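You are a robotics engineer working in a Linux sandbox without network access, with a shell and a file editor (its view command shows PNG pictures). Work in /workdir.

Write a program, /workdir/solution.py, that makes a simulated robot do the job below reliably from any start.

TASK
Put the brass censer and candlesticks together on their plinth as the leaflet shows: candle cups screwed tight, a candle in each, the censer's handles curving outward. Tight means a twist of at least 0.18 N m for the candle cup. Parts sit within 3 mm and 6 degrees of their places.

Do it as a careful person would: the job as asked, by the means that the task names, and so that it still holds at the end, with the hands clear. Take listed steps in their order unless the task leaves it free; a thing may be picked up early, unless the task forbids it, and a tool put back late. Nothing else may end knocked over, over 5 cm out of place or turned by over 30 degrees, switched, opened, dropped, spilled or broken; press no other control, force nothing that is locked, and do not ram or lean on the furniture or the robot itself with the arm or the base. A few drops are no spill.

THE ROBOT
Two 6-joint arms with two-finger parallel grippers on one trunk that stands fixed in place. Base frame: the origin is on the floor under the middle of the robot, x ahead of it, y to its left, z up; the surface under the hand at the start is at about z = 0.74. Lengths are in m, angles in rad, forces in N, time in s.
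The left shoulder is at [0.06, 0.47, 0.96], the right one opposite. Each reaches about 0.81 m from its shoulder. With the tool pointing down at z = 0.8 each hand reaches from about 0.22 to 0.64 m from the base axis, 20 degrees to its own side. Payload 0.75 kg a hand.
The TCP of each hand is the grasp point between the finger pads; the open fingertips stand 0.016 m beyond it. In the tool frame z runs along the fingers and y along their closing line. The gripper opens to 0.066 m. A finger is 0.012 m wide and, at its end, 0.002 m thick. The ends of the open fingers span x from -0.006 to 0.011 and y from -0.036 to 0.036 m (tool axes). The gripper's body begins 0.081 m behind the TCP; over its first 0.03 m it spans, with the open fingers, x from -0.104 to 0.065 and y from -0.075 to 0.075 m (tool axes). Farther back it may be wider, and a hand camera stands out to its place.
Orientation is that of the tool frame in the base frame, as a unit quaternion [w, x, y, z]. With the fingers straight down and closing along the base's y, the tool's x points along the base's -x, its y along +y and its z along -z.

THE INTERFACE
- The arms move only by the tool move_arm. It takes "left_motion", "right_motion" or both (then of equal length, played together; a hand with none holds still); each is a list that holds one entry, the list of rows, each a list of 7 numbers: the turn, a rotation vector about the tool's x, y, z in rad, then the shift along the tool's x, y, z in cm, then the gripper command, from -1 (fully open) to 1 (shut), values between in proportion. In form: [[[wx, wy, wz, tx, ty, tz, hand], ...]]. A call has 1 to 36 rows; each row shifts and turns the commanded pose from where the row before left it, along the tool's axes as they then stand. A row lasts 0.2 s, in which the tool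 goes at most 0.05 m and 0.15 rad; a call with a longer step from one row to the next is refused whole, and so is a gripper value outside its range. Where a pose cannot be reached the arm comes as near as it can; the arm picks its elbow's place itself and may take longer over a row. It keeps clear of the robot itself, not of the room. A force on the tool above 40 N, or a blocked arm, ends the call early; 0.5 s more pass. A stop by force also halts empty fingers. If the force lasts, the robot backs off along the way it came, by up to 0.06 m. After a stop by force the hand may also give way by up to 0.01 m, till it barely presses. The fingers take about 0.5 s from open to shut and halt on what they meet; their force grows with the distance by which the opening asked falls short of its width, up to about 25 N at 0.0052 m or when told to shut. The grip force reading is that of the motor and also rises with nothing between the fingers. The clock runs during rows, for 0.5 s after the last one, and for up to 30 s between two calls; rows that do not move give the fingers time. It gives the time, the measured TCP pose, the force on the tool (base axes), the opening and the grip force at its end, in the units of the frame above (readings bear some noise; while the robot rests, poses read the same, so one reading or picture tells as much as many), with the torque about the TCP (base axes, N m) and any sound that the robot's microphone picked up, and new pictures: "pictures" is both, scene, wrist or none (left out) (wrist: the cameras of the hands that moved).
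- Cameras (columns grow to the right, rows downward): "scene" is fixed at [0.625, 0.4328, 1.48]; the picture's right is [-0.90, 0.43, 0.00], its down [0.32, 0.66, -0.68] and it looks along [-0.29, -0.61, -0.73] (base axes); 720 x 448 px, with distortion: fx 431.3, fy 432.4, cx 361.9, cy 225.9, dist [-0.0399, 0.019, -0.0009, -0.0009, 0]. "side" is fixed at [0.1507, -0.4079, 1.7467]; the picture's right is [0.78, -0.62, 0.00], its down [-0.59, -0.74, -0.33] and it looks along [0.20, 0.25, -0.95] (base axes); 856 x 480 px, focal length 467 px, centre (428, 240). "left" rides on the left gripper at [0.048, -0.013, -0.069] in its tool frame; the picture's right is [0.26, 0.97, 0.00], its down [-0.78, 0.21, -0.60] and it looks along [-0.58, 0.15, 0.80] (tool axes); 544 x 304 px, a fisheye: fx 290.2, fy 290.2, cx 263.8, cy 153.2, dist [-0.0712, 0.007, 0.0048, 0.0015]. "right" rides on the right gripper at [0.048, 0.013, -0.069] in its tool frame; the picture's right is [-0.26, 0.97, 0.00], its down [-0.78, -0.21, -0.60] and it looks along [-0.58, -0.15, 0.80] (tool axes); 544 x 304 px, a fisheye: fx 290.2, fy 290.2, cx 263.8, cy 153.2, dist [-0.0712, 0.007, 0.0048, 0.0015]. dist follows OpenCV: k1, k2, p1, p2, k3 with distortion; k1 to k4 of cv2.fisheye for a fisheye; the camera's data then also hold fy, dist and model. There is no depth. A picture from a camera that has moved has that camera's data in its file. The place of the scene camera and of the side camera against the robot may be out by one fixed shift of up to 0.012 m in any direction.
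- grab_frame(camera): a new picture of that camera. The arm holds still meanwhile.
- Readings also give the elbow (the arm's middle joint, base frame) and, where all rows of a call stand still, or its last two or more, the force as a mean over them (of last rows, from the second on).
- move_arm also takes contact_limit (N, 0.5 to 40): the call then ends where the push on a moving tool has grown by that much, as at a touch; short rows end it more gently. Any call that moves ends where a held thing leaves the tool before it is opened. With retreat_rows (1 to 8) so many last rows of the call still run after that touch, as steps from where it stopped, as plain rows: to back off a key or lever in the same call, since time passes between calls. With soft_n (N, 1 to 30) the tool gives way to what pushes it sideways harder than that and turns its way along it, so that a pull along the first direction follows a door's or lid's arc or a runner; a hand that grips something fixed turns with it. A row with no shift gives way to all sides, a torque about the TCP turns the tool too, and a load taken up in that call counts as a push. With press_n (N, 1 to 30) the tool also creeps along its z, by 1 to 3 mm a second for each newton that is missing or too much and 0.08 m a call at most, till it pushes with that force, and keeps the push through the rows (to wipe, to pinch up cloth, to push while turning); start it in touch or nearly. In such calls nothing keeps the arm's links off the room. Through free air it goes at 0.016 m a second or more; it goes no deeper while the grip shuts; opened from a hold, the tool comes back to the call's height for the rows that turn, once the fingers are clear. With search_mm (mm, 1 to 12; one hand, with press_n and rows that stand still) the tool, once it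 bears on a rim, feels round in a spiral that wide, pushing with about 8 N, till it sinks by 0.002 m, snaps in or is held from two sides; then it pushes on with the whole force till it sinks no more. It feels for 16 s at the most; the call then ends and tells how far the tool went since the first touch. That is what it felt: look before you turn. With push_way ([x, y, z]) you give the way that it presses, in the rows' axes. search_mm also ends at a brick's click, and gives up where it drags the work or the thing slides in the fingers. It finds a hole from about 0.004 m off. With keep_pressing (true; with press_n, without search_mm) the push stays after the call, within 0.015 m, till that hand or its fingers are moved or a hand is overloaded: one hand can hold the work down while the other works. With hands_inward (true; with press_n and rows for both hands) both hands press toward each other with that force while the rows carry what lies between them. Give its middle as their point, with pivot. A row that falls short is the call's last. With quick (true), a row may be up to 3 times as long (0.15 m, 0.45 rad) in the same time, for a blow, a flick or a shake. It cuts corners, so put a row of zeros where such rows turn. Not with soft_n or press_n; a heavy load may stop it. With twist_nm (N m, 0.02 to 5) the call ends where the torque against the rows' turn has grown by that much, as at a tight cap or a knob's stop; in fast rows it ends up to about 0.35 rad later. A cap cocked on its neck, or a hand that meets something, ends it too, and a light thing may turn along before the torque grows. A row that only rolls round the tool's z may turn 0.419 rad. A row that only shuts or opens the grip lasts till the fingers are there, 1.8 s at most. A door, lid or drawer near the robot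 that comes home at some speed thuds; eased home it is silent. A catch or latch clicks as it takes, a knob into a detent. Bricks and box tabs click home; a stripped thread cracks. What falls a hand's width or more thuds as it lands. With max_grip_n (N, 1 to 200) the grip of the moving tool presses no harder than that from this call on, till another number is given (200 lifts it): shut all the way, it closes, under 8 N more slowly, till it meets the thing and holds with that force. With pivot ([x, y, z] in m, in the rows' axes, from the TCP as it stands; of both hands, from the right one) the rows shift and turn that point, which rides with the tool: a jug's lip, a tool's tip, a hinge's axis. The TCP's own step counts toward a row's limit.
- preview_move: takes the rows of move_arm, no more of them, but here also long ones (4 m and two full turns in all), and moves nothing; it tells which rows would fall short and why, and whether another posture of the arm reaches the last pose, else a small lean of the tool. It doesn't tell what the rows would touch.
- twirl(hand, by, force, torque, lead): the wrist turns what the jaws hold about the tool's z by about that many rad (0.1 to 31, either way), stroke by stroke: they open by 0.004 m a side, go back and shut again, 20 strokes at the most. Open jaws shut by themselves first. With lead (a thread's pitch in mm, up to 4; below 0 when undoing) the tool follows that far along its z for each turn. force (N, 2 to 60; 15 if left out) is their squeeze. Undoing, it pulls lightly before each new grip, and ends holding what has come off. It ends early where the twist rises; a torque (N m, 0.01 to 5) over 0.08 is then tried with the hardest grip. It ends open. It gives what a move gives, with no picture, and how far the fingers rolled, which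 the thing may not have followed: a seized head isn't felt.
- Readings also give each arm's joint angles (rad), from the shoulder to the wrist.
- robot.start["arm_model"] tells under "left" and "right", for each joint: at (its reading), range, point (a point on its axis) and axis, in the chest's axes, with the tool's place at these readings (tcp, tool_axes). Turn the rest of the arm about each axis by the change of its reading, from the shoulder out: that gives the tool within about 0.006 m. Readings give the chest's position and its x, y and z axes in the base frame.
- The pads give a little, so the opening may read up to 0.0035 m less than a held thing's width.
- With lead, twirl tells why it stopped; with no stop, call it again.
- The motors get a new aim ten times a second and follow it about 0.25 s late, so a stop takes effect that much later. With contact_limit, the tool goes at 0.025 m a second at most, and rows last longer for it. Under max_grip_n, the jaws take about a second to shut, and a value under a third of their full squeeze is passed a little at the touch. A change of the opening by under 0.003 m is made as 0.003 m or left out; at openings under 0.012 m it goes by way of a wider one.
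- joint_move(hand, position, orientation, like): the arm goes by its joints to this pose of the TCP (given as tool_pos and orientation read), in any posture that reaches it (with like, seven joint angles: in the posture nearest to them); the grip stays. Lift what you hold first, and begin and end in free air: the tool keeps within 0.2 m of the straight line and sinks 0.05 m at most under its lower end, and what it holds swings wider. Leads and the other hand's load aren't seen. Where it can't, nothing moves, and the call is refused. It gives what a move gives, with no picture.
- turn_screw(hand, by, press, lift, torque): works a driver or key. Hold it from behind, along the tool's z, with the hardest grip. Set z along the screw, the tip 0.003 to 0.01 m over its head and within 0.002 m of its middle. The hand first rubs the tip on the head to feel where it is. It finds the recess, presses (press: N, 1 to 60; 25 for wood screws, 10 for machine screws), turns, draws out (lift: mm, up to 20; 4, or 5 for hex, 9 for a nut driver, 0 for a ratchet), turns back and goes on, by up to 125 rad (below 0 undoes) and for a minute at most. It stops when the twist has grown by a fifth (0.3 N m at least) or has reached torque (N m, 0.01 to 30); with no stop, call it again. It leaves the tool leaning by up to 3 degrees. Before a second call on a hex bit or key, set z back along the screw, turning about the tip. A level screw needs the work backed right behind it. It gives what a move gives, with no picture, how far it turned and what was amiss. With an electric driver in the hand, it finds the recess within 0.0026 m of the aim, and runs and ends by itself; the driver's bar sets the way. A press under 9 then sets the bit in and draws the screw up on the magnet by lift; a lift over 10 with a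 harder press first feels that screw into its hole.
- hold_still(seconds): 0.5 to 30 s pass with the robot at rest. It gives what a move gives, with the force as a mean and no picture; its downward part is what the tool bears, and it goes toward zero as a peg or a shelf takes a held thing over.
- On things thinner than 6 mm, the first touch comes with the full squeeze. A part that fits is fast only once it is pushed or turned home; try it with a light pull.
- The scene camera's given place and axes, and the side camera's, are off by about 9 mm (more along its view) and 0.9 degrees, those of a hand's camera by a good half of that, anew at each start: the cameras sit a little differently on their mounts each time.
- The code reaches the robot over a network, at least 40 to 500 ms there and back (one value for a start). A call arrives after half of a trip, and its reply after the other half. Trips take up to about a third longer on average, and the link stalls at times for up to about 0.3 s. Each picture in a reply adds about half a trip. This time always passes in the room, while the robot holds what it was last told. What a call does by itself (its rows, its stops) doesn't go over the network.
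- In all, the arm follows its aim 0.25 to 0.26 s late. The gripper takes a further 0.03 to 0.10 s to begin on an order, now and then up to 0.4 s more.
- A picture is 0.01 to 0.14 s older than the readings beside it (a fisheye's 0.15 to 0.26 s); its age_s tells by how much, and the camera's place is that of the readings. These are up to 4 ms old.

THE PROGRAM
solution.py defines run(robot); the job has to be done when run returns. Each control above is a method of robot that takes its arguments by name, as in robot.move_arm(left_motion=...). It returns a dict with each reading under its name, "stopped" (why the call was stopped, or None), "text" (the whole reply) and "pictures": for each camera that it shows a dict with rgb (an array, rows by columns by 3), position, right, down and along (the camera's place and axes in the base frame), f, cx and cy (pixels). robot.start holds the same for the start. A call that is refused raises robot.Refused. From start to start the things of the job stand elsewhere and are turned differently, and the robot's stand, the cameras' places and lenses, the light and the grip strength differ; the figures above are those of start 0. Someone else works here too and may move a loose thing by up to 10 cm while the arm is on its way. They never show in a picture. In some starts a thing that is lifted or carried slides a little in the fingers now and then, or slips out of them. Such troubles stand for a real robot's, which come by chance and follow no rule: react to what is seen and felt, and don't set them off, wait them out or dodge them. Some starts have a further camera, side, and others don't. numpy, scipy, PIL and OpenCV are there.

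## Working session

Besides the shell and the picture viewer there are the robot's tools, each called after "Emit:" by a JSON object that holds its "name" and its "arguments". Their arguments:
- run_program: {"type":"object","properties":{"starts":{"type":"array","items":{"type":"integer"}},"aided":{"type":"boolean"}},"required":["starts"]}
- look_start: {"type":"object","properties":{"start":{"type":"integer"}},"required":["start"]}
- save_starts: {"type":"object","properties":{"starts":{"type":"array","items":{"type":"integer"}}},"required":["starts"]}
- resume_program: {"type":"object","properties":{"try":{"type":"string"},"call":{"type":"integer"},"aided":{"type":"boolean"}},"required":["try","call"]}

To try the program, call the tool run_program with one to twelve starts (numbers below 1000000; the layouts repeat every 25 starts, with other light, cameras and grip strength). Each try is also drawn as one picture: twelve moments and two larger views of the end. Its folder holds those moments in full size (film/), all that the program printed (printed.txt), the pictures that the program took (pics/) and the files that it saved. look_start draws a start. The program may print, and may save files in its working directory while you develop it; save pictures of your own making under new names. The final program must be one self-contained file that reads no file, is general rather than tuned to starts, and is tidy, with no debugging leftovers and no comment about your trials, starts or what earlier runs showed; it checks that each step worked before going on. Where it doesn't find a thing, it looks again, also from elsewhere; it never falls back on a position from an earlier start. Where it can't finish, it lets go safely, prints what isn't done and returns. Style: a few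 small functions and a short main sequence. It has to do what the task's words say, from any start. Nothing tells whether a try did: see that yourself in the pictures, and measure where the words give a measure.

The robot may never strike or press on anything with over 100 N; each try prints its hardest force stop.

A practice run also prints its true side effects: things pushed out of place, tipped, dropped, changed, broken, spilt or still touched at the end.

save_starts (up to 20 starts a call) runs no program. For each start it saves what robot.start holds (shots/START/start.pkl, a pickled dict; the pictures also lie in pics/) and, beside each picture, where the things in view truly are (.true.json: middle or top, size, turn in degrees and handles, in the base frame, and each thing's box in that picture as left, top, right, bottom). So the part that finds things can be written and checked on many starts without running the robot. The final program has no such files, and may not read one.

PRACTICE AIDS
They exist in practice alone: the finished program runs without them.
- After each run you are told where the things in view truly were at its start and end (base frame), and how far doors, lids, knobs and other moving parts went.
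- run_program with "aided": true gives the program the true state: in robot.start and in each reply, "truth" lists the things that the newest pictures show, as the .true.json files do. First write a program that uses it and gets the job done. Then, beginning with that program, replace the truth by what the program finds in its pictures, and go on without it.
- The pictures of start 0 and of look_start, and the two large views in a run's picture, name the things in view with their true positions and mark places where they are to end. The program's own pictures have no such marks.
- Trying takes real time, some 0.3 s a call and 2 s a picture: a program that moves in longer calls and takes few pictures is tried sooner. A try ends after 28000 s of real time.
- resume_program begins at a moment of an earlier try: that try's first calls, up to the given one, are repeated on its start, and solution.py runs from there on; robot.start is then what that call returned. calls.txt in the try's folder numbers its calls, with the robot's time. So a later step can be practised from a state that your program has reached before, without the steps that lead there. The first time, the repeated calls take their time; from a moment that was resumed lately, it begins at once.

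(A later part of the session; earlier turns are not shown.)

```bash
cd /workdir; cat src/i_find.py src/i_stray.py src/j_search.py
```

```text
# ---------------------------------------------------------------- finding things

def seeds(view, kind, places, others):
    """Poses among the places at which the kind's material fills its shape in the view, the best first."""
    shape, rated = kind.shape, []
    places = places[view.shows(places + shape.middle) & (length(places - view.eye) < 0.38 + shape.size / 3)]
    places = places[~hidden(view.eye, places + shape.middle + 0.2 * unit(places + shape.middle - view.eye), others)]
    for angle in np.arange(0, kind.period or 0.1, 25 * DEG) if len(places) else ():
        spokes = apply(frame(turn=UP * angle), shape.dots[::1 + len(shape.dots) // 30] - shape.middle)
        inside, around = (view.sample(view.matter[kind.matter], view.project(
            places[:, None] + shape.middle + reach * spokes)).mean(1) for reach in (0.6, 1.6))
        rated += [(rate, frame(place, UP * angle)) for rate, place in zip(inside - 0.4 * around, places) if rate > 0.35]
    return [pose for _, pose in sorted(rated, key=lambda pair: -pair[0])[:120]]


def guesses(view, kind, area, others):
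    """A few rough poses within the area (x range, y range) at which the kind's rim lies on the view's edges."""
    spacing = max(0.014, kind.shape.size / 5)
    level = TABLE if kind is PLINTH else TRAY
    places = np.stack(np.meshgrid(*(np.arange(*ends, spacing) for ends in area), [level]), -1).reshape(-1, 3)
    spread = spread_of(np.array([1, 1, 0]) * spacing / MM / 2.5, (0, 0, 10 * bool(kind.period)))
    rated, best = [], []
    for pose in seeds(view, kind, places, others):
        trace = Trace(view, kind, pose, others, most=60)
        if trace.rim.sum() >= 12:
            nudge = trace.seek(spread, 150)
            rated.append((trace.rate(nudge[None], 2.5)[0] * min(1, trace.extent / 120), nudged(pose, nudge)))
    for _, pose in sorted(rated, key=lambda pair: -pair[0]):
        if sum(length(pose[:3, 3] - other[:3, 3]) < spacing for other in best) < 1 + bool(kind.period):
            best.append(pose)
    return best[:6]


def merit(view, kind, found):
    """How sure a fit is of a thing that stands free: its edges met, its material, and enough of it in sight."""
    if found is None:
        return 0
    hull = cv2.convexHull(np.float32(view.project(apply(found.pose, kind.shape.dots))))
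    return found.met * found.border * min(1, found.extent / (0.75 * cv2.arcLength(hull, True)))


def matches(arm, view, kinds, area, least):
    """The merit, kind and pose of each likely thing in the view that is not known yet, the surest first."""
    world, found = arm.world, []
    others = [arm.fingers(), *world.bodies]
    for kind in kinds:
        for pose in guesses(view, kind, area, others):
            link = world.motion(arm, pose[:3, 3])
            spread = link @ world.cov @ link.T + spread_of((3, 3, 1.5), (0.3, 0.3, 4))
            fitted = fit(view, kind, pose, spread, others)
            if (rate := merit(view, kind, fitted)) > least:
                ray = fitted.pose[:3, 3] - view.eye
                place = view.eye + ray * (pose[2, 3] - view.eye[2]) / ray[2]
                found.append((rate, kind, frame(place, UP * heading(fitted.pose))))
            dbg('match', kind.name, pose[:2, 3] * 1000, round(float(rate), 2)) if rate > 0.45 else 0
    return sorted(found, key=lambda match: -match[0])


def covered(view, kind, pose, bodies):
    """Whether a known thing takes up the place of this one in the view."""
    middle = view.project(apply(pose, kind.shape.middle))
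    hulls = (cv2.convexHull(np.float32(view.project(body.dots))) for body in bodies if body.kind not in RACKED)
    return any(cv2.pointPolygonTest(hull, middle.tolist(), False) >= 0 for hull in hulls)


def missing(world, kinds):
    return [kind for kind in kinds if len(world.of_kind(kind)) < 1 + (kind in PAIRS)]


def discover(arm, view, kinds, area, least):
    """Notes the missing things that show in the view, and drops the loose ones that are not there after all."""
    world = arm.world
    for body in world.bodies:
        laden = body.root.kind is PLINTH and any(b.parent is body.root for b in world.bodies)
        if body.misses >= min(2, body.sightings) and body.seen is False and not laden:
            dbg('forget', body.kind.name)
            world.forget(body)
    for _, kind, pose in matches(arm, view, missing(world, kinds), area, least):
        if missing(world, [kind]) and not covered(view, kind, pose, world.bodies):
            spread = spread_of((4, 4, 0.3 if kind is PLINTH else 1.5), (0.1, 0.1, 4))
            body = world.put(Body(kind), None, pose, spread)
            if not world.measure(arm, view, body):
                world.forget(body)


def recognise(arm, view, kind, parent, seat, least=0.4):
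    """Notes a missing part if it stands at this pose on the parent, and which way round."""
    world, spread = arm.world, spread_of((1, 1, 0.7 + kind.thread / 2), (1.5, 1.5, 3))
    poses = [parent.pose @ seat @ frame(turn=UP * turn) for turn in (0, np.pi)]
    if missing(world, [kind]) and all(length(b.place - poses[0][:3, 3]) > 0.02 for b in world.of_kind(kind)):
        fits = [fit(view, kind, pose, spread, [arm.fingers(), *world.bodies]) for pose in poses]
        rates = [found.met * found.border if found else 0 for found in fits]
        dbg('recognise', kind.name, np.round(rates, 2))
        if max(rates) > least:
            world.measure(arm, view, world.put(Body(kind), parent, poses[np.argmax(rates)], spread))


# ---------------------------------------------------------------- finding a part in any attitude

def unexplained(view, kind, bodies):
    """How much each pixel looks like the kind's material; undecided where known things of that material are."""
    image = view.matter[kind.matter].copy()
    if kind.matter == 'wax':
        image = ramp(image, 0.5, 0.9)
    for body in bodies:
        if body.kind.matter == kind.matter:
            hull = cv2.convexHull(np.int32(view.project(body.dots)))
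            cv2.fillConvexPoly(image, hull, 0.4)
            cv2.polylines(image, [hull], True, 0.4, 3)
    return image


def patches(view, kind, bodies, area):
    """Places within the area (x range, y range) at which something unknown of the kind's material shows."""
    cell = 0.003
    grid = np.stack(np.meshgrid(*(np.arange(*ends, cell) for ends in area), [TRAY + 0.01]), -1)[:, :, 0]
    shown = view.shows(grid) & (length(grid - view.eye) < 0.42) & (grid[..., 0] > 0.22)
    shown &= view.sample(unexplained(view, kind, bodies), view.project(grid)) > 0.6
    count, labels, stats, _ = cv2.connectedComponentsWithStats(cv2.morphologyEx(
        np.uint8(shown), cv2.MORPH_OPEN, np.ones((2, 2))))
    sizes = stats[:, cv2.CC_STAT_AREA] * cell ** 2 / kind.shape.size ** 2
    return [grid[labels == label].mean(0) for label in range(1, count) if 0.035 < sizes[label] < 2]


def attitudes(views, kind, bodies, place, count=800):
    """Differing poses near a place at which a part's shape lies within its material in all views, the best first."""
    shape, draws = kind.shape, np.random.default_rng(0)
    spokes = draws.permutation(shape.dots)[:50] - shape.middle
    images = [cv2.GaussianBlur(unexplained(view, kind, bodies), (0, 0), 2) for view in views]

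    def rate(turns, middles):
        points = middles[:, None] + spokes @ np.swapaxes(turns, 1, 2)
        within = np.mean([view.sample(image, view.project(points)) for view, image in zip(views, images)], (0, 2))
        return within - 20 * np.maximum(TABLE - points[..., 2].min(1), 0)

    turns = Rotation.random(count, draws).as_matrix()
    turns[::8] = Rotation.from_rotvec(np.outer(draws.uniform(0, 2 * np.pi, count // 8), UP)).as_matrix()
    middles = [*place[:2], TRAY] - np.outer((turns[:, 2] @ spokes.T).min(1), UP)
    rates = rate(turns, middles)
    for scale in np.geomspace(1, 0.1, 40):
        other_turns = Rotation.from_rotvec(draws.normal(size=(count, 3)) * 0.2 * scale).as_matrix() @ turns
        other_middles = middles + draws.normal(size=(count, 3)) * 0.006 * scale
        other_rates = rate(other_turns, other_middles)
        better = other_rates > rates
        turns[better], middles[better], rates[better] = other_turns[better], other_middles[better], other_rates[better]
    telling, poses = [0, 2] if kind.period > np.pi else [2], []
    for best in np.argsort(-rates):
        if all(length((pose[:3, :3] - turns[best])[:, telling].T).max() > 0.5 for pose in poses):
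            poses.append(frame(middles[best] - turns[best] @ shape.middle, turns[best]))
    return poses


def levelled(kind, pose):
    """The pose set upright if it nearly is, or else, for a round part, spun till its y axis lies level."""
    axis = pose[:3, 2]
    if lean(pose) < 6 * DEG:
        return frame(pose[:3, 3], UP * heading(pose))
    if kind.period:
        return pose
    return frame(pose[:3, 3], UP * np.arctan2(axis[1], axis[0])) @ frame(turn=(0, lean(pose), 0))


def fit_views(views, kind, bodies, pose):
    """Fits a part to several views at once; gives its merit and its pose."""
    noise = spread_of(0.7, 0.2)
    for shift, turn in ((2, 6), (1, 3), (0.3, 0.5)):
        swing = carried(-pose[:3, :3] @ kind.shape.middle)
        spread = swing @ spread_of(shift, turn) @ swing.T
        fits = [fit(view, kind, pose, spread + noise, [view.fingers, *bodies]) for view in views]
        info, told = np.linalg.inv(spread), np.zeros(6)
        for found in filter(None, fits):
            kept = np.linalg.inv(np.eye(6) + found.info @ noise)
            info, told = info + kept @ found.info, told + kept @ found.told
        pose = nudged(pose, np.linalg.solve(info, told))
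    return np.mean([found.met * (0.5 + found.border / 2) if found else 0 for found in fits]), pose


def likeliest(views, kind, bodies, place, more):
    """The merit and pose of the part that the views show near a place; more are further poses to be tried."""
    poses = attitudes(views, kind, bodies, place)[:12]
    poses += [frame([*apply(pose, kind.shape.middle)[:2], TABLE + 0.002]) for pose in poses[:3]]

    def belief(rate, pose):
        afloat = apply(pose, kind.shape.dots)[:, 2].min() - TRAY - 0.006
        return rate - 0.06 * (lean(pose) > 120 * DEG) - np.clip(10 * afloat, 0, 0.1)

    return max((fit_views(views, kind, bodies, pose) for pose in poses + more), key=lambda pair: belief(*pair))


# ---------------------------------------------------------------- searching

@dataclass
class Ground:
    """A part of the table with the kinds that stand there and the places (x, y, bearing) to look at it from."""
    side: str
    kinds: tuple
    area: tuple
    lookouts: tuple


MIDDLE = Ground('right', (PLINTH,), ((0.17, 0.72), (-0.45, 0)),
                ((0.36, -0.2, 0), (0.44, -0.2, 80), (0.48, -0.22, -10), (0.42, -0.25, -80)))
DARK_TRAY = Ground('right', CENSER_PARTS, ((0.17, 0.72), (-0.78, -0.35)),
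                   ((0.40, -0.53, -90), (0.42, -0.56, 90), (0.45, -0.56, 0), (0.32, -0.56, 170)))
RED_TRAY = Ground('left', CANDLESTICK_PARTS, ((0.17, 0.72), (-0.12, 0.36)),
                  ((0.40, -0.06, -70), (0.37, 0.1, 0), (0.44, 0.1, -90), (0.51, 0.11, -10), (0.43, 0.13, 70)))
GROUNDS = (MIDDLE, DARK_TRAY, RED_TRAY)


def ground_round(place):
    """The ground within a hand's length of a place."""
    x, y = place[:2]
    side, ahead = ('left', -40) if y > -0.06 else ('right', 30 if y > -0.4 else 0)
    return Ground(side, (), ((x - 0.14, x + 0.14), (y - 0.14, y + 0.14)),
                  [(x, y, ahead + turn) for turn in (0, 70, -70)])


def park(arm):
    y = 0.3 if arm.side == 'left' else -0.42
    if length(arm.place - [0.313, y, TABLE + 0.23]) > 0.045:
        look_at(arm, 0.40, y, 0)


def tune(arm):
    """Learns where an arm's camera sits, and leaves the arm parked."""
    pictures = []
    for bearing in (50, -50, 0):
        look_at(arm, 0.40, 0.2 if arm.side == 'left' else -0.35, bearing * DEG)
        pictures.append(arm.picture())
    arm.mount, share = fit_mount(arm.mount, arm.width, pictures)
    dbg('tuned', arm.side, arm.bias * 1000, share)
    arm.tuned = True
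    park(arm)


def search(arm, ground, kinds):
    """Looks over a ground, from ever new places, until all of the kinds are found and seen twice."""
    world, draws = arm.world, np.random.default_rng(len(arm.world.slots))
    for scatter, least in enumerate((0.58, 0.52, 0.47)):
        shifts = draws.normal(size=(len(ground.lookouts), 3)) * scatter * [0.02, 0.03, 25]
        for x, y, bearing in ground.lookouts + shifts:
            look_at(arm, x, y, bearing * DEG)
            discover(arm, arm.look(), kinds, ground.area, least)
            if not missing(world, kinds) and all(b.sightings > 1 for b in world.bodies if b.kind in kinds):
                return


def inspect_rack(arm, rack):
    """Looks along a rack from close by to note what stands in it."""
    kind = RACKED[rack.kind]
    for turn in sorted((90, -90, 60, -120), key=lambda turn: -np.cos(heading(rack.pose) + turn * DEG))[:3]:
        if missing(arm.world, [kind]):
            look_at(arm, *rack.place[:2], heading(rack.pose) + turn * DEG, 0.15)
            view = arm.look(rack)
            for hole in RACK_HOLES if rack.seen else ():
                recognise(arm, view, kind, rack, hole, 0.6 if kind is HANDLE else 0.4)
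    if rack.misses > 1:
        arm.world.forget(rack)


def free_holes(world, kind):
    """The racks, and the poses of the holes in them, that could take a part of this kind."""
    standing = [part for part in world.of_kind(kind) if lean(part.pose) < 30 * DEG]
    return [(rack, rack.pose @ hole) for rack in world.bodies if RACKED.get(rack.kind) is kind for hole in RACK_HOLES
            if all(length(part.place - (rack.pose @ hole)[:3, 3]) > 0.01 for part in standing)]


def examine(arm, kind, place):
    """Looks at a place from four sides, and notes the missing part if it is there in whatever attitude."""
    world, views = arm.world, []
    for turn in (-80, -25, 30, 85):
        look_at(arm, *place[:2], bearing_of(arm, place) + turn * DEG, 0.07 + 0.6 * kind.shape.size)
        views.append(arm.look())
    holes = [pose for _, hole in free_holes(world, kind) for pose in turned(hole, np.pi)]
    rate, pose = likeliest(views, kind, world.bodies, place, holes)
    dbg('examined', kind.name, place[:2] * 1000, 'merit %d' % (100 * rate), pose[:3, 3] * 1000, 'lean %.0f' % (lean(pose) / DEG))
    if rate > 0.47:
        part = world.put(Body(kind), None, levelled(kind, pose), spread_of(1.5, 1.5))
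        if not world.measure(arm, views[-1], part):
            world.forget(part)


def hunt(arm, ground, kind):
    """Looks over a ground for a part that has been dropped or moved, and examines whatever may be it."""
    world, examined = arm.world, []
    for x, y, bearing in ground.lookouts:
        look_at(arm, x, y, bearing * DEG)
        places = patches(arm.look(), kind, world.bodies, ground.area)
        for place in sorted(places, key=lambda place: length(place[:2] - np.mean(ground.area, 1))):
            if missing(world, [kind]) and sum(length(place - other) < 0.02 for other in examined) < 2:
                examine(arm, kind, place)
                examined.append(place)
        if not missing(world, [kind]):
            return


def bare_places(arm):
    """Places between the arms round which the pictures show only flat table or tray, and known things."""
    world, cell = arm.world, 0.004
    grid = np.stack(np.meshgrid(np.arange(0.15, 0.56, cell), np.arange(-0.2, 0.2, cell), [TABLE + 0.002]), -1)[:, :, 0]
    points, shown, rough = grid.reshape(-1, 3), False, False
    for x, y, bearing in ((0.33, 0.0, -90), (0.36, -0.02, -20), (0.30, 0.0, -150)):
        look_at(arm, x, y, bearing * DEG)
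        view = arm.look()
        slope = length(np.concatenate([cv2.blur(s, (3, 3)) for s in view.slopes], -1)) / (view.colour.sum(-1) + 60)
        odd = np.uint8((slope > 0.022) | (cv2.blur(view.matter['wood'] + view.matter['cloth'], (7, 7)) < 0.5))
        for body in world.bodies:
            cv2.fillConvexPoly(odd, hull := cv2.convexHull(np.int32(view.project(body.dots))), 0)
            cv2.polylines(odd, [hull], True, 0, 13)
        clear = view.shows(points) & ~arm.fingers(4 * MM).hides(view.eye, points) & (length(points - view.eye) < 0.45)
        odd = view.sample(cv2.dilate(odd, np.ones((3, 3))), view.project(grid)).ravel() > 0
        shown, rough = shown | clear, rough | clear & odd
    room = cv2.distanceTransform(np.pad(np.uint8(shown & ~rough).reshape(grid.shape[:2]), 1), cv2.DIST_L2, 5)
    np.savez('bare.npz', shown=shown.reshape(grid.shape[:2]), rough=rough.reshape(grid.shape[:2]), room=room)  # dbg
    return grid[(room[1:-1, 1:-1] * cell > 0.042) & (grid[..., 0] > Room(world).dots[:, 0].min() - 0.01)]
```

```bash
cd /workdir; cat src/k_handle.py src/l_screw.py
```

```text
# ---------------------------------------------------------------- picking and placing

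def fingertip(kind):
    """The point of the hand that is to meet a part's pinch; for a cup it lies on the wrist's axis."""
    return PAD * [not kind.thread, 1, 1]


def tilt(hand):
    """How far the fingers point away from straight down."""
    return np.pi - lean(hand)


def grasps(kind, pose):
    """The hand's poses in a part's frame by which it can be taken where it lies, each with its drawback."""
    floor = apply(pose, kind.shape.dots)[:, 2].min() + MM
    tips = np.array([(x * MM, side * opening_for(kind, pose) / 2, 16 * MM) for x in (-1, 9) for side in (-1, 1)])
    pitches = np.array([7, 14, 21, 30, 40, 48, 55, 62, 70, 80, 90, 100, 110, 142, 150, 160, 180])
    for turn, x, z, drawback in kind.flats or [(turn, *kind.grip, 0) for turn in range(0, 360, 15)]:
        for pitch in [0, *pitches, *-pitches[0 if kind.flats else 5:]]:
            grasp = downward(np.array([x, 0, z]) * MM, turn * DEG, pitch * DEG) @ frame(-fingertip(kind))
            hand = pose @ grasp
            if tilt(hand) < 46 * DEG and abs(hand[2, 1]) < 0.55:
                short = floor - apply(hand, tips)[:, 2].min()
                askew = abs(hand[2, 1]) * (12 if kind.flats else 5)
                yield grasp @ frame(-UP * np.clip(short, 0, 5 * MM)), drawback + askew + max(short / MM - 5, 0)


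def opening_for(kind, pose=np.eye(4)):
    """How wide the fingers go round a part; one that has fallen over may lie close to other things."""
    return min(WIDEST, (kind.width + (16 if lean(pose) < 30 * DEG else 10)) * MM)


def strain(arm, room, pose, kind, boxes):
    """How badly a hand pose suits for taking or leaving a part; under 1 is good, over 10 will not do."""
    joints, miss = arm.solve(pose)
    if miss > 1 * MM:
        return 20 + miss / MM
    miss = arm.solve(raised(pose, (kind.entry + 15) * MM), joints)[1]
    clearance = min(room.clearance(raised(pose, lift), boxes) for lift in (0, 0.02))
    balks = sum(length(gap(pose, balk) * np.repeat([1, 0.05], 3)) < 0.018 for balk in arm.world.balks)
    freedom = abs(np.linalg.det(unit(arm.hand_at(joints)[1][:3, [0, 1, 4]].T)))
    return (3 * miss / MM + 12 * np.exp(-clearance / (3 * MM)) + 4 * max(0, 0.7 - joints[2])
            + 6 * max(0, 0.6 - freedom) + 0.03 * joints[5] ** 2 + 0.1 * abs(joints[3]) + 3 * balks)


class Planner:
    """Chooses how an arm is to take a part and in which of several poses it is to leave it."""

    def __init__(self, arm, part):
        self.arm, self.kind, self.room, self.rated = arm, part.kind, Room(arm.world, part), {}
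        self.boxes = hand_boxes(opening_for(part.kind, part.pose))

    def rate(self, hand, across=np.zeros(3)):
        key = tuple(np.round(hand[:3].ravel(), 3))
        if key not in self.rated:
            self.rated[key] = strain(self.arm, self.room, hand, self.kind, self.boxes)
        return self.rated[key] + (hand[:3, 0] @ across) ** 2

    def plan(self, pose, goals, across=np.zeros(3)):
        """The cost, the grasp and the goal that serve best. At the goal the camera should look square to across."""
        options, best = [], (np.inf, None, None)
        for grasp, drawback in grasps(self.kind, pose):
            tilts, camera_low = np.array([tilt(pose @ grasp), tilt(goals[0] @ grasp)]), (goals[0] @ grasp)[2, 0] < -0.55
            awkward = 3 * (tilts.sum() - abs(lean(pose) - lean(goals[0]))) + 0.4 * (tilts > 4 * DEG).sum()
            options.append((drawback + awkward + 7 * camera_low, grasp))
        for least, grasp in sorted(options, key=lambda option: option[0]):
            if least < best[0] and (first := least + self.rate(pose @ grasp)) < best[0]:
                best = min([best] + [(first + self.rate(goal @ grasp, across), grasp, goal) for goal in goals],
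                           key=lambda option: option[0])
        return best

    def tipping(self, pose, spots):
        """The cost, the grasp and the pose in which to let a part go, so that it settles more nearly upright."""
        kind, ways = self.kind, [(np.inf, None, None)]
        picks = sorted(((drawback + self.rate(pose @ grasp), grasp) for grasp, drawback in grasps(kind, pose)),
                       key=lambda pick: -pick[0])
        for first, grasp in {tuple(grasp[2, :3].round(1)): (cost, grasp) for cost, grasp in picks}.values():
            for pitch in np.arange(-80, 81, 5) * DEG:
                held, short = (downward(UP, 0, share * pitch) @ inverse(grasp) for share in (1, 0.85))
                settled = max(lean(resting(kind, held)), lean(resting(kind, short)))
                for spot, turn in product(spots, turned(np.eye(4), 30 * DEG)) if settled < lean(pose) - 0.8 else ():
                    goal = standing_on(kind, (turn @ held)[:3, :3], spot)
                    height = max(0, 0.007 - self.room.clearance(goal @ grasp, self.boxes))
                    if (least := first + 100 * height + 5 * settled + lean(held)) < ways[-1][0] and height < 0.06:
                        way = least + self.rate(raised(goal, height) @ grasp), grasp, raised(goal, height)
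                        ways.append(min(way, ways[-1], key=lambda way: way[0]))
        return ways[-1]


def gripped(part, hand, grasp):
    """A part's pose once the closing fingers have centred and squared it."""
    local, held = inverse(hand) @ part.pose, apply(grasp, PAD)
    axes = local[:3, :3]
    normal = axes @ grasp[:3, 1] if part.kind.flats else unit(np.eye(3)[1] - axes[1, 2] * axes[:, 2])
    axes = turn_onto(normal, np.eye(3)[1]) @ axes
    return hand @ frame(apply(local, held) * [1, 0, 1] - axes @ held, axes)


def standing_on(kind, axes, place):
    """The pose with these axes in which a part's middle is over a place and its lowest point level with that."""
    return frame(place - np.r_[(axes @ kind.shape.middle)[:2], (kind.shape.dots @ axes[2]).min()], axes)


def resting(kind, pose, place=np.zeros(3)):
    """The pose in which a part, set down as it is turned now, would lie still with its middle over a place."""
    dots, axes = kind.shape.dots, pose[:3, :3]
    faces = ConvexHull(dots - dots.mean(0)).equations
    for _ in range(4):
        axes = turn_onto(axes @ faces[np.argmax(faces[:, :3] @ axes[2] / faces[:, 3]), :3], -UP) @ axes
    upright = min(lean(pose), lean(axes)) < 15 * DEG
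    return standing_on(kind, frame(turn=UP * heading(axes))[:3, :3] if upright else axes, place)


def line_up(arm, tip, spot, tolerance):
    """Turns the waist and the wrist till the shoulder alone would bring a point of the hand onto the spot."""
    push = np.zeros(6)
    for _ in range(7):
        joints, point = arm.joints, apply(arm.pose, tip)
        moves = (lever(point - arm.place) @ arm.hand_at(joints)[1]) * [1, 1, 0, 0, 1, 0]
        step = np.linalg.lstsq(moves, spot - point)[0] * [1, 0, 1, 1, 1, 1]
        misses = abs(step) * length(moves.T)
        dbg('  line', (step * length(moves.T))[[0, 4]] * 1000)
        if length(misses) < tolerance:
            break
        push = np.where(misses > tolerance / 2, step + push * (push * step > 0), 0)
        arm.follow([joints + push], free=False)
        push = np.where(abs(arm.joints - joints) < 0.001, np.clip(push, -0.004, 0.004), 0)


def headroom(part):
    """How far a part stands above its pinch."""
    return part.dots[:, 2].max() - apply(part.pose, part.kind.pinch)[2]


def approach(arm, part, grasp):
    """Brings the open fingers down round a part, looking at it on the way."""
    above, arm.opening, sighted = headroom(part) + 0.012, opening_for(part.kind, part.pose), False
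    travel(arm, arm.solve(raised(part.pose @ grasp, above + 0.04), stiff=0.1)[0])
    for height in (above + 0.012, above / 2, 0.001):
        arm.look(part)
        sighted = sighted or arm.world.in_sight(part)
        if part.misses > 1 or height < above and not sighted:
            arm.world.forget(part)
            raise Trouble(f'the {part.kind.name} is not where it was')
        arm.glide(raised(part.pose @ grasp, height), 0.3)


def seize(arm, part, tip):
    """Brings the point tip between the open fingers onto a part's pinch, and shuts them unless they are held off."""
    kind = part.kind
    for last in (False, False, True):
        arm.look()
        if apply(arm.pose, tip)[2] - apply(part.pose, kind.pinch)[2] < 5 * MM:
            line_up(arm, tip, apply(part.pose, kind.pinch), 0.8 * MM)
        off = apply(part.pose, kind.pinch) - apply(arm.pose, tip)
        dbg('pick off', -off * 1000)
        if last or length(off * [1, 1, 0.6]) < 2.5 * MM:
            break
        arm.glide(frame(off) @ arm.pose, 0.3)
    arm.relax()
    if off[2] > -6 * MM:
        arm.set_opening(0)
    dbg('closed', round(arm.width / MM, 1), arm.reply[arm.side + '_finger_force'])
    if not arm.holds(kind):
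        arm.world.balks.append(arm.pose)
        arm.world.forget(part)
        raise Trouble(f'the {kind.name} is not between the fingers')


def pick(arm, part, grasp):
    """Takes a part and lifts it clear."""
    approach(arm, part, grasp)
    seize(arm, part, apply(inverse(grasp), part.kind.pinch))
    part.origin = part.parent, part.local
    arm.world.put(part, arm, gripped(part, arm.pose, grasp), spread_of((0.7, 0.5, 0.4), (0.5, 0.5, 1)))
    arm.world.loosen(part, arm.play(spread_of(1, 3)) * np.sin(lean(part.pose)) ** 2)
    before = part.local  # dbg
    arm.look()
    arm.glide(raised(arm.pose, 0.035), 0.3)
    arm.look()
    dbg('in hand', part.seen, gap(part.local, before) * U, round(arm.width / MM, 1))


def lower(arm, target, entry, searches):
    """Lets the part in the hand down till it bears on something lightly; tells how high above its target.

    Where it catches too high, the hand may feel round for the way on, so many times at the most.
    """
    part, stalls, axis = arm.load, 0, None
    while (height := part.place[2] - target[2, 3]) > -0.006 and (stalls < 2 or searches and height > 0.004):
        depth = 0.004 + 0.0015 * stalls
        if stalls >= 2:
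            arm.feel_round()
            searches, axis = searches - 1, None
        elif height > entry - 0.003 or height < 0.004:
            arm.dip(depth)
        else:
            axis = frame(part.place, target[:3, :3]) if axis is None else axis
            arm.glide(raised(axis, part.place[2] - depth - axis[2, 3]) @ inverse(part.local), 0.2, free=False)
        stalls = stalls + 1 if height - (part.place[2] - target[2, 3]) < 0.001 else 0
        dbg('  down', stalls, searches, gap(part.pose, target) * U)
    arm.relax()
    arm.world.loosen(part, arm.play(spread_of((0.2, 0.1, 0.2), (0.1, 0.5, 0.2))))
    return height


def insert(arm, parent, seat):
    """Brings the part in the hand onto its seat, a pose on the parent, trying again a little aside where it catches."""
    part = arm.load
    entry = part.kind.entry * MM if parent else 0.005

    def target(height=0.0):
        return raised(parent.pose @ seat if parent else seat, height)

    def hand(height):
        return target(height) @ inverse(part.local)

    back = frame(unit(hand(0)[:3, 0] * [1, 1, 0]) * -0.015)
    travel(arm, arm.solve(back @ hand(entry + 0.04), stiff=0.1)[0])
    for height in (0.022, 0.012):
        arm.look(parent)
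        if parent and not any(body.seen for body in arm.world.bodies if body.root is parent.root):
            raise Trouble(f'the {parent.kind.name} is not where it was')
        arm.glide(hand(entry + height), 0.3)
    for attempt in range(14):
        aside = frame(turn=UP * 2.4 * attempt)[:3, 0] * 0.5 * MM * np.sqrt(max(0, attempt - 1))
        arm.look()
        arm.glide(frame(aside) @ hand(entry + 0.005), 0.3)
        if parent:
            arm.look()
            line_up(arm, part.local[:3, 3], target(entry)[:3, 3] + aside, 0.5 * MM)
        height = lower(arm, target(), entry if parent else -np.inf, 2 if parent and parent.kind is FOOT else 0)
        arm.look()
        dbg('lowered', part.kind.name, attempt, gap(part.pose, target()) * U)
        if not parent or height < 0.003:
            return
        arm.glide(hand(entry + 0.012), 0.3, free=False)
        arm.world.loosen(parent, spread_of((0.2, 0.2, 0), (0, 0, 0.1)))
    raise Trouble(f'the {part.kind.name} does not go in')


def release(arm, part, parent):
    """Lets go of a part, draws the hand off and looks whether the part has stayed."""
    world = arm.world
    world.put(part, parent, part.pose, spread_of(0.7, 1))
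    arm.set_opening(opening_for(part.kind))
    arm.look()
    away = -arm.pose[:3, 2] if tilt(arm.pose) > 42 * DEG else UP
    for step in (away * (headroom(part) + 0.035), unit(arm.pose[:3, 0] * [1, 1, 0]) * -0.02 + UP * 0.015):
        arm.glide(frame(step) @ arm.pose, 0.4)
        arm.look()
        if part.seen:
            return
    if part.seen is False:
        world.forget(part)
        raise Trouble(f'the {part.kind.name} has not stayed where it was put')


def set_down(arm, parent, pose):
    """Leaves the part in the hand in its rack or on the table."""
    part = arm.load
    insert(arm, parent, pose)
    release(arm, part, parent)
    arm.world.put(part, parent, levelled(part.kind, part.pose), spread_of(0.7, (0.2, 0.2, 1)))


# ---------------------------------------------------------------- screwing

TIGHT = 0.18    # N m


def arc(arm, cup, way):
    """The joint path on which the hand goes on round a cup's axis, clockwise (1) or back (-1), as far as is free."""
    room, boxes, path = Room(arm.world, cup), hand_boxes(opening_for(CUP)), [arm.joints]
    for angle in way * np.arange(0.1, 2.95, 0.1):
        if lean(arm.pose) > np.pi - 4 * DEG:
            pose = arm.hand_at(arm.joints + np.eye(6)[5] * angle)[0]
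        else:
            pose = frame(cup.place, -UP * angle) @ frame(-cup.place) @ arm.pose
        joints, miss = arm.solve(pose, path[-1])
        if miss > 0.3 * MM or room.clearance(pose, boxes) < 2 * MM:
            break
        path.append(joints)
    return path[1:] if len(path) > 2 else []


def regrip(arm, cup, shift=0.0):
    """Opens the fingers, goes back round the cup and takes it anew, shifted this far toward the pads' middle."""
    arm.set_opening(opening_for(CUP))
    arm.relax()
    arm.world.loosen(cup, spread_of((0.2, 0.2, 1), 0.2))
    while path := arc(arm, cup, -1):
        arm.follow(path)
    seize(arm, cup, fingertip(CUP) + [shift, 0, 0])
    arm.dip(0.004)


def run_down(arm, cup):
    """Turns a cup on as far as the hand can go; tells by how many turns, and whether it has caught."""
    turns, caught = 0, False
    while not caught and (path := arc(arm, cup, 1)):
        before = heading(arm.pose)
        caught = not arm.follow(path, 0.5, free=False, twist_nm=0.1)
        turns += (before - heading(arm.pose) + 0.1) % (2 * np.pi) / (2 * np.pi)
        dbg('stroke %d%% turns' % (100 * turns), caught, round(arm.twist * 100), round(arm.width / MM, 1), arm.joints, cup.local[:3, 3] * 1000)
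    return turns, caught


def tighten(arm, cup, foot):
    """Screws down the cup between the fingers, stroke by stroke, till a slow turn meets the twist of a tight one."""
    arm.world.put(cup, foot, cup.pose, spread_of(0.5, 0.5))
    arm.dip(0.004)
    turns, tries = 0, 0
    while turns < 9 and tries < 8:
        stroke, caught = run_down(arm, cup)
        turns += max(stroke, 0.1)
        regrip(arm, cup, 2 * MM * caught)
        if caught:
            twist, tries = TIGHT + np.clip(0.05 - 0.01 * tries, 0.01, 0.04), tries + 1
            before = arm.joints  # dbg
            tight = not arm.follow(arc(arm, cup, 1)[:4] or [arm.joints], 0.2, free=False, twist_nm=twist)
            dbg('firm', tight, round(twist * 100), round(arm.twist * 100), round((arm.joints - before)[5] * 1000), round(arm.width / MM, 1))
            if tight:
                return
            regrip(arm, cup)
    raise Trouble('the candle cup does not get tight')


def screw_on(arm, cup, foot):
    """Takes hold of a cup that sits on its rod, unless it is in the hand, screws it tight and lets go."""
    if arm.load is None:
        grasp = Planner(arm, cup).plan(cup.pose, [cup.pose])[1]
        approach(arm, cup, grasp)
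        seize(arm, cup, fingertip(CUP))
    tighten(arm, cup, foot)
    release(arm, cup, foot)
```

```bash
cd /workdir; cat src/m_job.py src/z_harness.py; cat tmp/d.sh tmp/ed.py
```

```text
# ---------------------------------------------------------------- the job

def lies_at(part, goals):
    """Whether a part is at one of these poses, or screwed down from there."""
    off = min((gap(part.pose, goal) for goal in goals), key=lambda off: length(off[3:]))
    off[2] -= np.clip(off[2], -part.kind.thread * MM, 0)
    return length(off[:3]) < 4 * MM and length(off[3:]) < 12 * DEG


class Job:
    def __init__(self, robot):
        self.world = World()
        self.left, self.right = self.arms = [Arm(robot, self.world, side) for side in ('left', 'right')]
        self.fitted, self.bare = [], None

    def take_turn(self, side):
        """Parks the other arm and gives the one of this side."""
        park(self.left if side == 'right' else self.right)
        return getattr(self, side)

    def free_hands(self):
        """Puts back what a hand still holds, and opens fingers that are shut."""
        for arm in self.arms:
            if arm.load:
                set_down(arm, *arm.load.origin)
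            elif arm.opening == 0:
                arm.set_opening(min(WIDEST, max(arm.width + 0.016, 0.04)))

    def survey_ground(self, ground, kinds):
        if missing(self.world, kinds):
            search(self.take_turn(ground.side), ground, kinds)
        for rack in [body for body in self.world.bodies if body.kind in RACKED and body.kind in kinds]:
            inspect_rack(self.take_turn(ground.side), rack)

    def survey(self):
        """Finds the plinth, all parts, and room to pass a part from hand to hand."""
        for arm in self.arms:
            if not arm.tuned:
                tune(arm)
        for plinth in self.world.of_kind(PLINTH):
            self.world.forget(plinth)
        for ground in GROUNDS:
            self.survey_ground(ground, ground.kinds)
        if self.bare is None:
            self.world.pegs = [part.place + UP * height for part in self.world.bodies if part.kind in PEGGED
                               for height in (0.005, 0.015, 0.025)]
            self.bare = bare_places(self.take_turn('left'))
        if missing(self.world, [PLINTH]):
            raise Trouble('cannot find the plinth')

    def free_seats(self, kind):
        """The bearers, and the poses on them, that still lack a part of this kind."""
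        seat = frame(np.array([kind.seat[0], 0, kind.seat[1]]) * MM)
        seats = [(bearer, frame(turn=UP * turn) @ seat) for bearer in self.world.of_kind(PLINTH) + self.fitted
                 if bearer.kind is kind.bearer for turn in ((0, np.pi) if kind.seat[0] else (0,))]
        return [(bearer, seat) for bearer, seat in seats
                if all(length(part.place - apply(bearer.pose, seat[:3, 3])) > 0.02
                       for part in self.fitted if part.kind is kind)]

    def find(self, kind, bearer, seat):
        """Looks for a missing part: on its seat, in its rack, round where it was last, then everywhere."""
        world, last = self.world, self.world.lost.get(kind)
        if last is not None and length((last - apply(bearer.pose, seat[:3, 3]))[:2]) < 0.03:
            recognise(self.right, self.view_of(last, 0), kind, bearer, seat)
        racks = [rack for rack in RACKED if RACKED[rack] is kind]
        grounds = sorted(GROUNDS, key=lambda ground: not {kind, *racks} & set(ground.kinds))
        for rack in [body for body in world.bodies if body.kind in racks and body.misses]:
            world.forget(rack)
        if missing(world, racks):
            self.survey_ground(grounds[0], racks)
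        for ground in ([] if last is None else [ground_round(last)]) + grounds:
            if missing(world, [kind]):
                hunt(self.take_turn(ground.side), ground, kind)
        if missing(world, [kind]):
            raise Trouble(f'cannot find the {kind.name}')

    def view_of(self, place, turn, slant=0.45):
        """The right hand looks at a place over the plinth from close by."""
        arm = self.take_turn('right')
        look_at(arm, *place[:2], bearing_of(arm, place) + turn, 0.11, place[2], slant)
        return arm.look()

    def spots(self, part, giver):
        """A few bare places, away from other things, that this hand and the right one reach well; the best first."""
        room = KDTree(Room(self.world, part).dots[:, :2]).query(self.bare[:, :2])[0]
        stretch = np.maximum(*[length(self.bare - arm.shoulder) for arm in (giver, self.right)]).clip(0.48)
        spots = []
        for index in np.argsort(stretch + 3 * np.maximum(0.06 - room, 0) + (room < 0.04)):
            if not spots or room[index] > 0.04 and length(self.bare[index] - spots).min() > 0.04:
                spots.append(self.bare[index])
        return spots[:4]

    def routes(self, planner, pose, bearer, seat):
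        """The right hand's best way to take a part from this pose: its cost, the grasp, the bearer and the goal.

        A handle that lies may go by way of its rack.
        """
        world, kind = self.world, planner.kind
        across = bearer.pose[:3, 0] * (bearer.kind is PLINTH)
        routes = [(*planner.plan(pose, turned(bearer.pose @ seat, kind.period), across), bearer)]
        if kind is HANDLE and lean(pose) > 45 * DEG:
            routes = [route for route in routes if route[1] is not None and abs(route[1][1, 1]) > 0.5]
            routes += [(*planner.plan(pose, turned(hole, np.pi)), rack) for rack, hole in free_holes(world, kind)]
        return min(routes, key=lambda route: route[0] + 2 * (route[3] is not bearer), default=(np.inf,) * 4)

    def tip_over(self, arm, part):
        """Turns a part as near to upright as one hold allows, and lets it settle from close above a bare place."""
        cost, grasp, goal = Planner(arm, part).tipping(part.pose, self.spots(part, arm)[:2])
        dbg('tip', arm.side, part.kind.name, 'cost %.1f' % cost, cost < 30 and (round(tilt(part.pose @ grasp) / DEG), round(tilt(goal @ grasp) / DEG), round(lean(goal) / DEG), goal[:3, 3].round(3)))
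        if cost < 30:
            pick(self.take_turn(arm.side), part, grasp)
            insert(arm, None, goal)
            release(arm, part, None)
        self.world.forget(part)
        raise Trouble(f'the {part.kind.name} could not be raised from where it lay')

    def bring_near(self, arm, part, bearer, seat):
        """An arm sets a part down on a bare place; one that lies, turned so that the right hand can raise it."""
        giver, taker, spots = Planner(arm, part), Planner(self.right, part), self.spots(part, arm)
        rest = resting(part.kind, part.pose)
        if lean(rest) < 45 * DEG:
            cost, grasp, goal = giver.plan(part.pose, turned(frame(spots[0]) @ rest, 0))
        else:
            ways = [giver.plan(part.pose, [frame(spot, UP * turn * DEG) @ rest])
                    for spot in spots for turn in range(0, 360, 30)]
            onward = [self.routes(taker, goal, bearer, seat)[0] if cost < 25 else np.inf for cost, _, goal in ways]
            if min(onward) > 15:
                self.tip_over(arm, part)
            cost, grasp, goal = ways[np.argmin(np.add(onward, [way[0] for way in ways]))]
        dbg('near', arm.side, part.kind.name, 'cost %.1f' % cost, cost < 25 and (round(tilt(part.pose @ grasp) / DEG), round(tilt(goal @ grasp) / DEG), goal[:3, 3].round(3)))
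        if cost < 25:
            pick(self.take_turn(arm.side), part, grasp)
            set_down(arm, None, goal)

    def carry(self, part, bearer, seat):
        """The right hand brings a part to its seat, or a stage nearer to it; the left passes it over if need be."""
        arm, spot = self.right, self.spots(part, self.left)[0]
        cost, grasp, goal, parent = self.routes(Planner(arm, part), part.pose, bearer, seat)
        far = length(part.place - arm.shoulder) > length(spot - arm.shoulder) + 0.03 and part.place[1] > -0.15
        if far and (cost > 3 or tilt(part.pose @ grasp) > 0.1) or cost > 7 and lean(part.pose) > 45 * DEG:
            self.bring_near(self.left if far else arm, part, bearer, seat)
            cost, grasp, goal, parent = self.routes(Planner(arm, part), part.pose, bearer, seat)
        if cost > 20:
            self.world.forget(part)
            raise Trouble(f'cannot reach the {part.kind.name} or its place')
        dbg('plan', part.kind.name, 'cost %.1f' % cost, round(tilt(part.pose @ grasp) / DEG), round(tilt(goal @ grasp) / DEG), parent.kind.name)
        goal = inverse(parent.pose) @ goal
        pick(self.take_turn('right'), part, grasp)
        insert(arm, parent, goal)
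        if not part.kind.thread or tilt(arm.pose) > 25 * DEG:
            release(arm, part, parent)

    def fit_one(self, kind, bearer, seat):
        """Brings a loose part of the kind to its seat."""
        world, arm = self.world, self.right
        if missing(world, [kind]):
            self.find(kind, bearer, seat)
        for body in world.bodies:
            if body.parent is None:
                world.loosen(body, spread_of((1, 1, 0), (0, 0, 0.4)))
        goals = turned(bearer.pose @ seat, kind.period)
        part = min((part for part in world.of_kind(kind) if part not in self.fitted),
                   key=lambda part: (not lies_at(part, goals), length(part.place - arm.shoulder)))
        if not lies_at(part, goals):
            self.carry(part, bearer, seat)
        if part.parent not in (arm, bearer) and not lies_at(part, goals):
            self.carry(part, bearer, seat)
        if kind.thread:
            screw_on(self.take_turn('right') if arm.load is None else arm, part, bearer)
        dbg('left', kind.name, part.seen, gap(part.pose, bearer.pose @ seat)[:3] * 1000, round(lean(part.pose) / DEG, 1))
        if not lies_at(part, turned(bearer.pose @ seat, kind.period)):
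            raise Trouble(f'the {kind.name} does not sit in its place')
        place = [*part.place[:2], apply(bearer.pose, seat[:3, 3])[2] - kind.thread * MM]
        world.put(part, bearer, frame(place, UP * heading(part.pose)), spread_of(0.7, (0.2, 0.2, 1)))
        self.fitted.append(part)
        if kind in (PEDESTAL, BOWL, LID, FOOT) and part.origin and lean(part.origin[1]) < 5 * DEG:
            self.bare = np.vstack([self.bare, part.origin[1][:3, 3]])

    def check(self):
        """Looks whether the topmost parts are still in place, as they can be only if all is sound below."""
        for part in [part for part in self.fitted if part.kind in (HANDLE, FINIAL, CANDLE)]:
            if not any(self.view_of(part.place, turn * DEG, 0.9) and part.seen for turn in (0, 50, -50)):
                self.fitted.remove(part)
                self.world.forget(part)
                raise Trouble(f'the {part.kind.name} is no longer in its place')

    def work(self):
        """Does what is still to be done."""
        self.free_hands()
        if not self.fitted:
            self.survey()
        for kind in ORDER:
            while seats := self.free_seats(kind):
                save_state(kind.name, self)  # dbg
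                self.fit_one(kind, *seats[0])
        self.check()

    def leave(self):
        """Lets go of all and takes the hands away."""
        for arm in self.arms:
            if arm.load:
                set_down(arm, None, resting(arm.load.kind, arm.load.pose, self.spots(arm.load, arm)[0]))
        self.free_hands()
        for arm in self.arms:
            park(arm)


def succeeds(step, robot):
    try:
        step()
    except (Trouble, robot.Refused) as trouble:
        print(trouble)
        dbg('TROUBLE', trouble)
        return False
    return True


def run(robot):
    job, failures = Job(robot), []
    while not (done := succeeds(job.work, robot)) and failures.count(len(job.fitted)) < 6:
        failures.append(len(job.fitted))
    any(succeeds(job.leave, robot) for _ in range(3))
    if not done:
        lacking = [kind.name for kind in ORDER if sum(part.kind is kind for part in job.fitted) < 1 + (kind in PAIRS)]
        print('Not done:', ', '.join(lacking) or 'the last check')
import pickle, time, os, io, traceback
np.set_printoptions(suppress=True, linewidth=220, precision=2)
U = np.array([1e3, 1e3, 1e3, 57.3, 57.3, 57.3])
LOG, LOOKS, BASE = [], [0], [0]
def dbg(*a):
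    with open('dbg.txt', 'a') as f: print('[%d]' % (BASE[0] + len(LOG)), *a, file=f)
def short(b): return b.kind.name.split()[-1][:4]
import builtins
def print(*a, **k): builtins.print(*a, **k) if 'file' in k else builtins.print('[%d]' % (BASE[0] + len(LOG)), *[str(x)[:90] for x in a])
class Spy:
    def __init__(s, robot): s.robot, s.start, s.Refused = robot, robot.start, robot.Refused
    def __getattr__(s, name):
        def call(**kw):
            r = getattr(s.robot, name)(**kw)
            LOG.append((name, kw, {k: v for k, v in r.items() if k != 'pictures'}))
            if r.get('stopped'): dbg('STOP', name, r['stopped'])
            if r.get('heard'): dbg('SOUND', r['heard'])
            return r
        return call
_study = World.study
def study(self, arm, view):
    before = arm.camera; n = BASE[0] + len(LOG)
    _study(self, arm, view)
    held = arm.load
    dbg('look', arm.side[0], (gap(arm.camera, before) * U).round(1), ' '.join('%s%s%d/%d' % (short(b), '+' if b.seen else '!', b.found.met * 100, b.found.border * 100) for b in self.bodies if b.seen is False or b.seen and (b.parent is not None or length(b.place - arm.place) < .09)))
    ids = {b: i for i, b in enumerate(self.bodies)}
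    pickle.dump(dict(n=n, side=arm.side, png=cv2.imencode('.png', view.lens['rgb'])[1], lens={k: v for k, v in view.lens.items() if k != 'rgb'}, camera=arm.camera, before=before, hand=arm.pose, width=arm.width,
        joints=arm.joints, slack=arm.slack, aim=arm.aim, errors=arm.errors, read=arm.read,
        bodies=[(b.kind.name, b.pose, b.seen, 'hand' if b.parent is arm else ids.get(b.parent), b.local) for b in self.bodies]), open('look_%04d.pkl' % n, 'wb'))
World.study = study
def _names(): return {id(v): k for k, v in globals().items() if isinstance(v, (Kind, type))}
def save_state(tag, state):
    names = _names(); names[id(state.left.robot)] = 'robot'
    class P(pickle.Pickler):
        def persistent_id(s, o): return names.get(id(o))
    for a in state.arms: a.reply = {k: v for k, v in a.reply.items() if k != 'pictures'}
    P(open('state_%04d.pkl' % (BASE[0] + len(LOG)), 'wb')).dump(state); dbg('state saved', tag)
def load_state(data, robot):
    class Q(pickle.Unpickler):
        def persistent_load(s, k): return robot if k == 'robot' else globals()[k]
    return Q(io.BytesIO(data)).load()
def run(robot):
    t = time.time()
    try: main(Spy(robot))
    except Exception: dbg(traceback.format_exc()); builtins.print(traceback.format_exc()[-400:])
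    pickle.dump(({k: v for k, v in robot.start.items()}, LOG), open('log.pkl', 'wb')); print('real %.0f s, cpu %.0f s, calls %d' % (time.time() - t, time.process_time(), len(LOG)))
RESUME = None
def resumed(robot):
    if RESUME is None: return Job(robot)
    BASE[0] = RESUME[1]
    return load_state(open('/workdir/runs/%s/state_%04d.pkl' % RESUME, 'rb').read(), robot)

Arm.twist = property(lambda self: -self.read[:3, 2] @ self.reply[self.side + '_moment'])
#!/bin/bash
# d.sh run(_start) from to [exclude regex]
awk -v a=${2:-0} -v b=${3:-99999} '{n=$1; gsub(/[\[\]]/,"",n); if (n+0>=a && n+0<=b || $1 !~ /^\[/) print}' /workdir/runs/$1/dbg.txt | grep -v "match\|travel h" | grep -v "${4:-XXXX}" | sed -E 's/ +/ /g; s/\[ /[/g; s/([0-9]\.[0-9])[0-9]+/\1/g' | cut -c1-130
def sub(f,a,b,n=1):
    p='/workdir/src/'+f+'.py';s=open(p).read()
    assert s.count(a)>=1,(f,a[:60]); assert n==0 or s.count(a)==n,(f,a[:60],s.count(a))
    open(p,'w').write(s.replace(a,b))
def cut(f,a,z,b):
    p='/workdir/src/'+f+'.py';s=open(p).read();i=s.index(a);j=s.index(z,i+1) if z else len(s)
    open(p,'w').write(s[:i]+b+s[j:])
```

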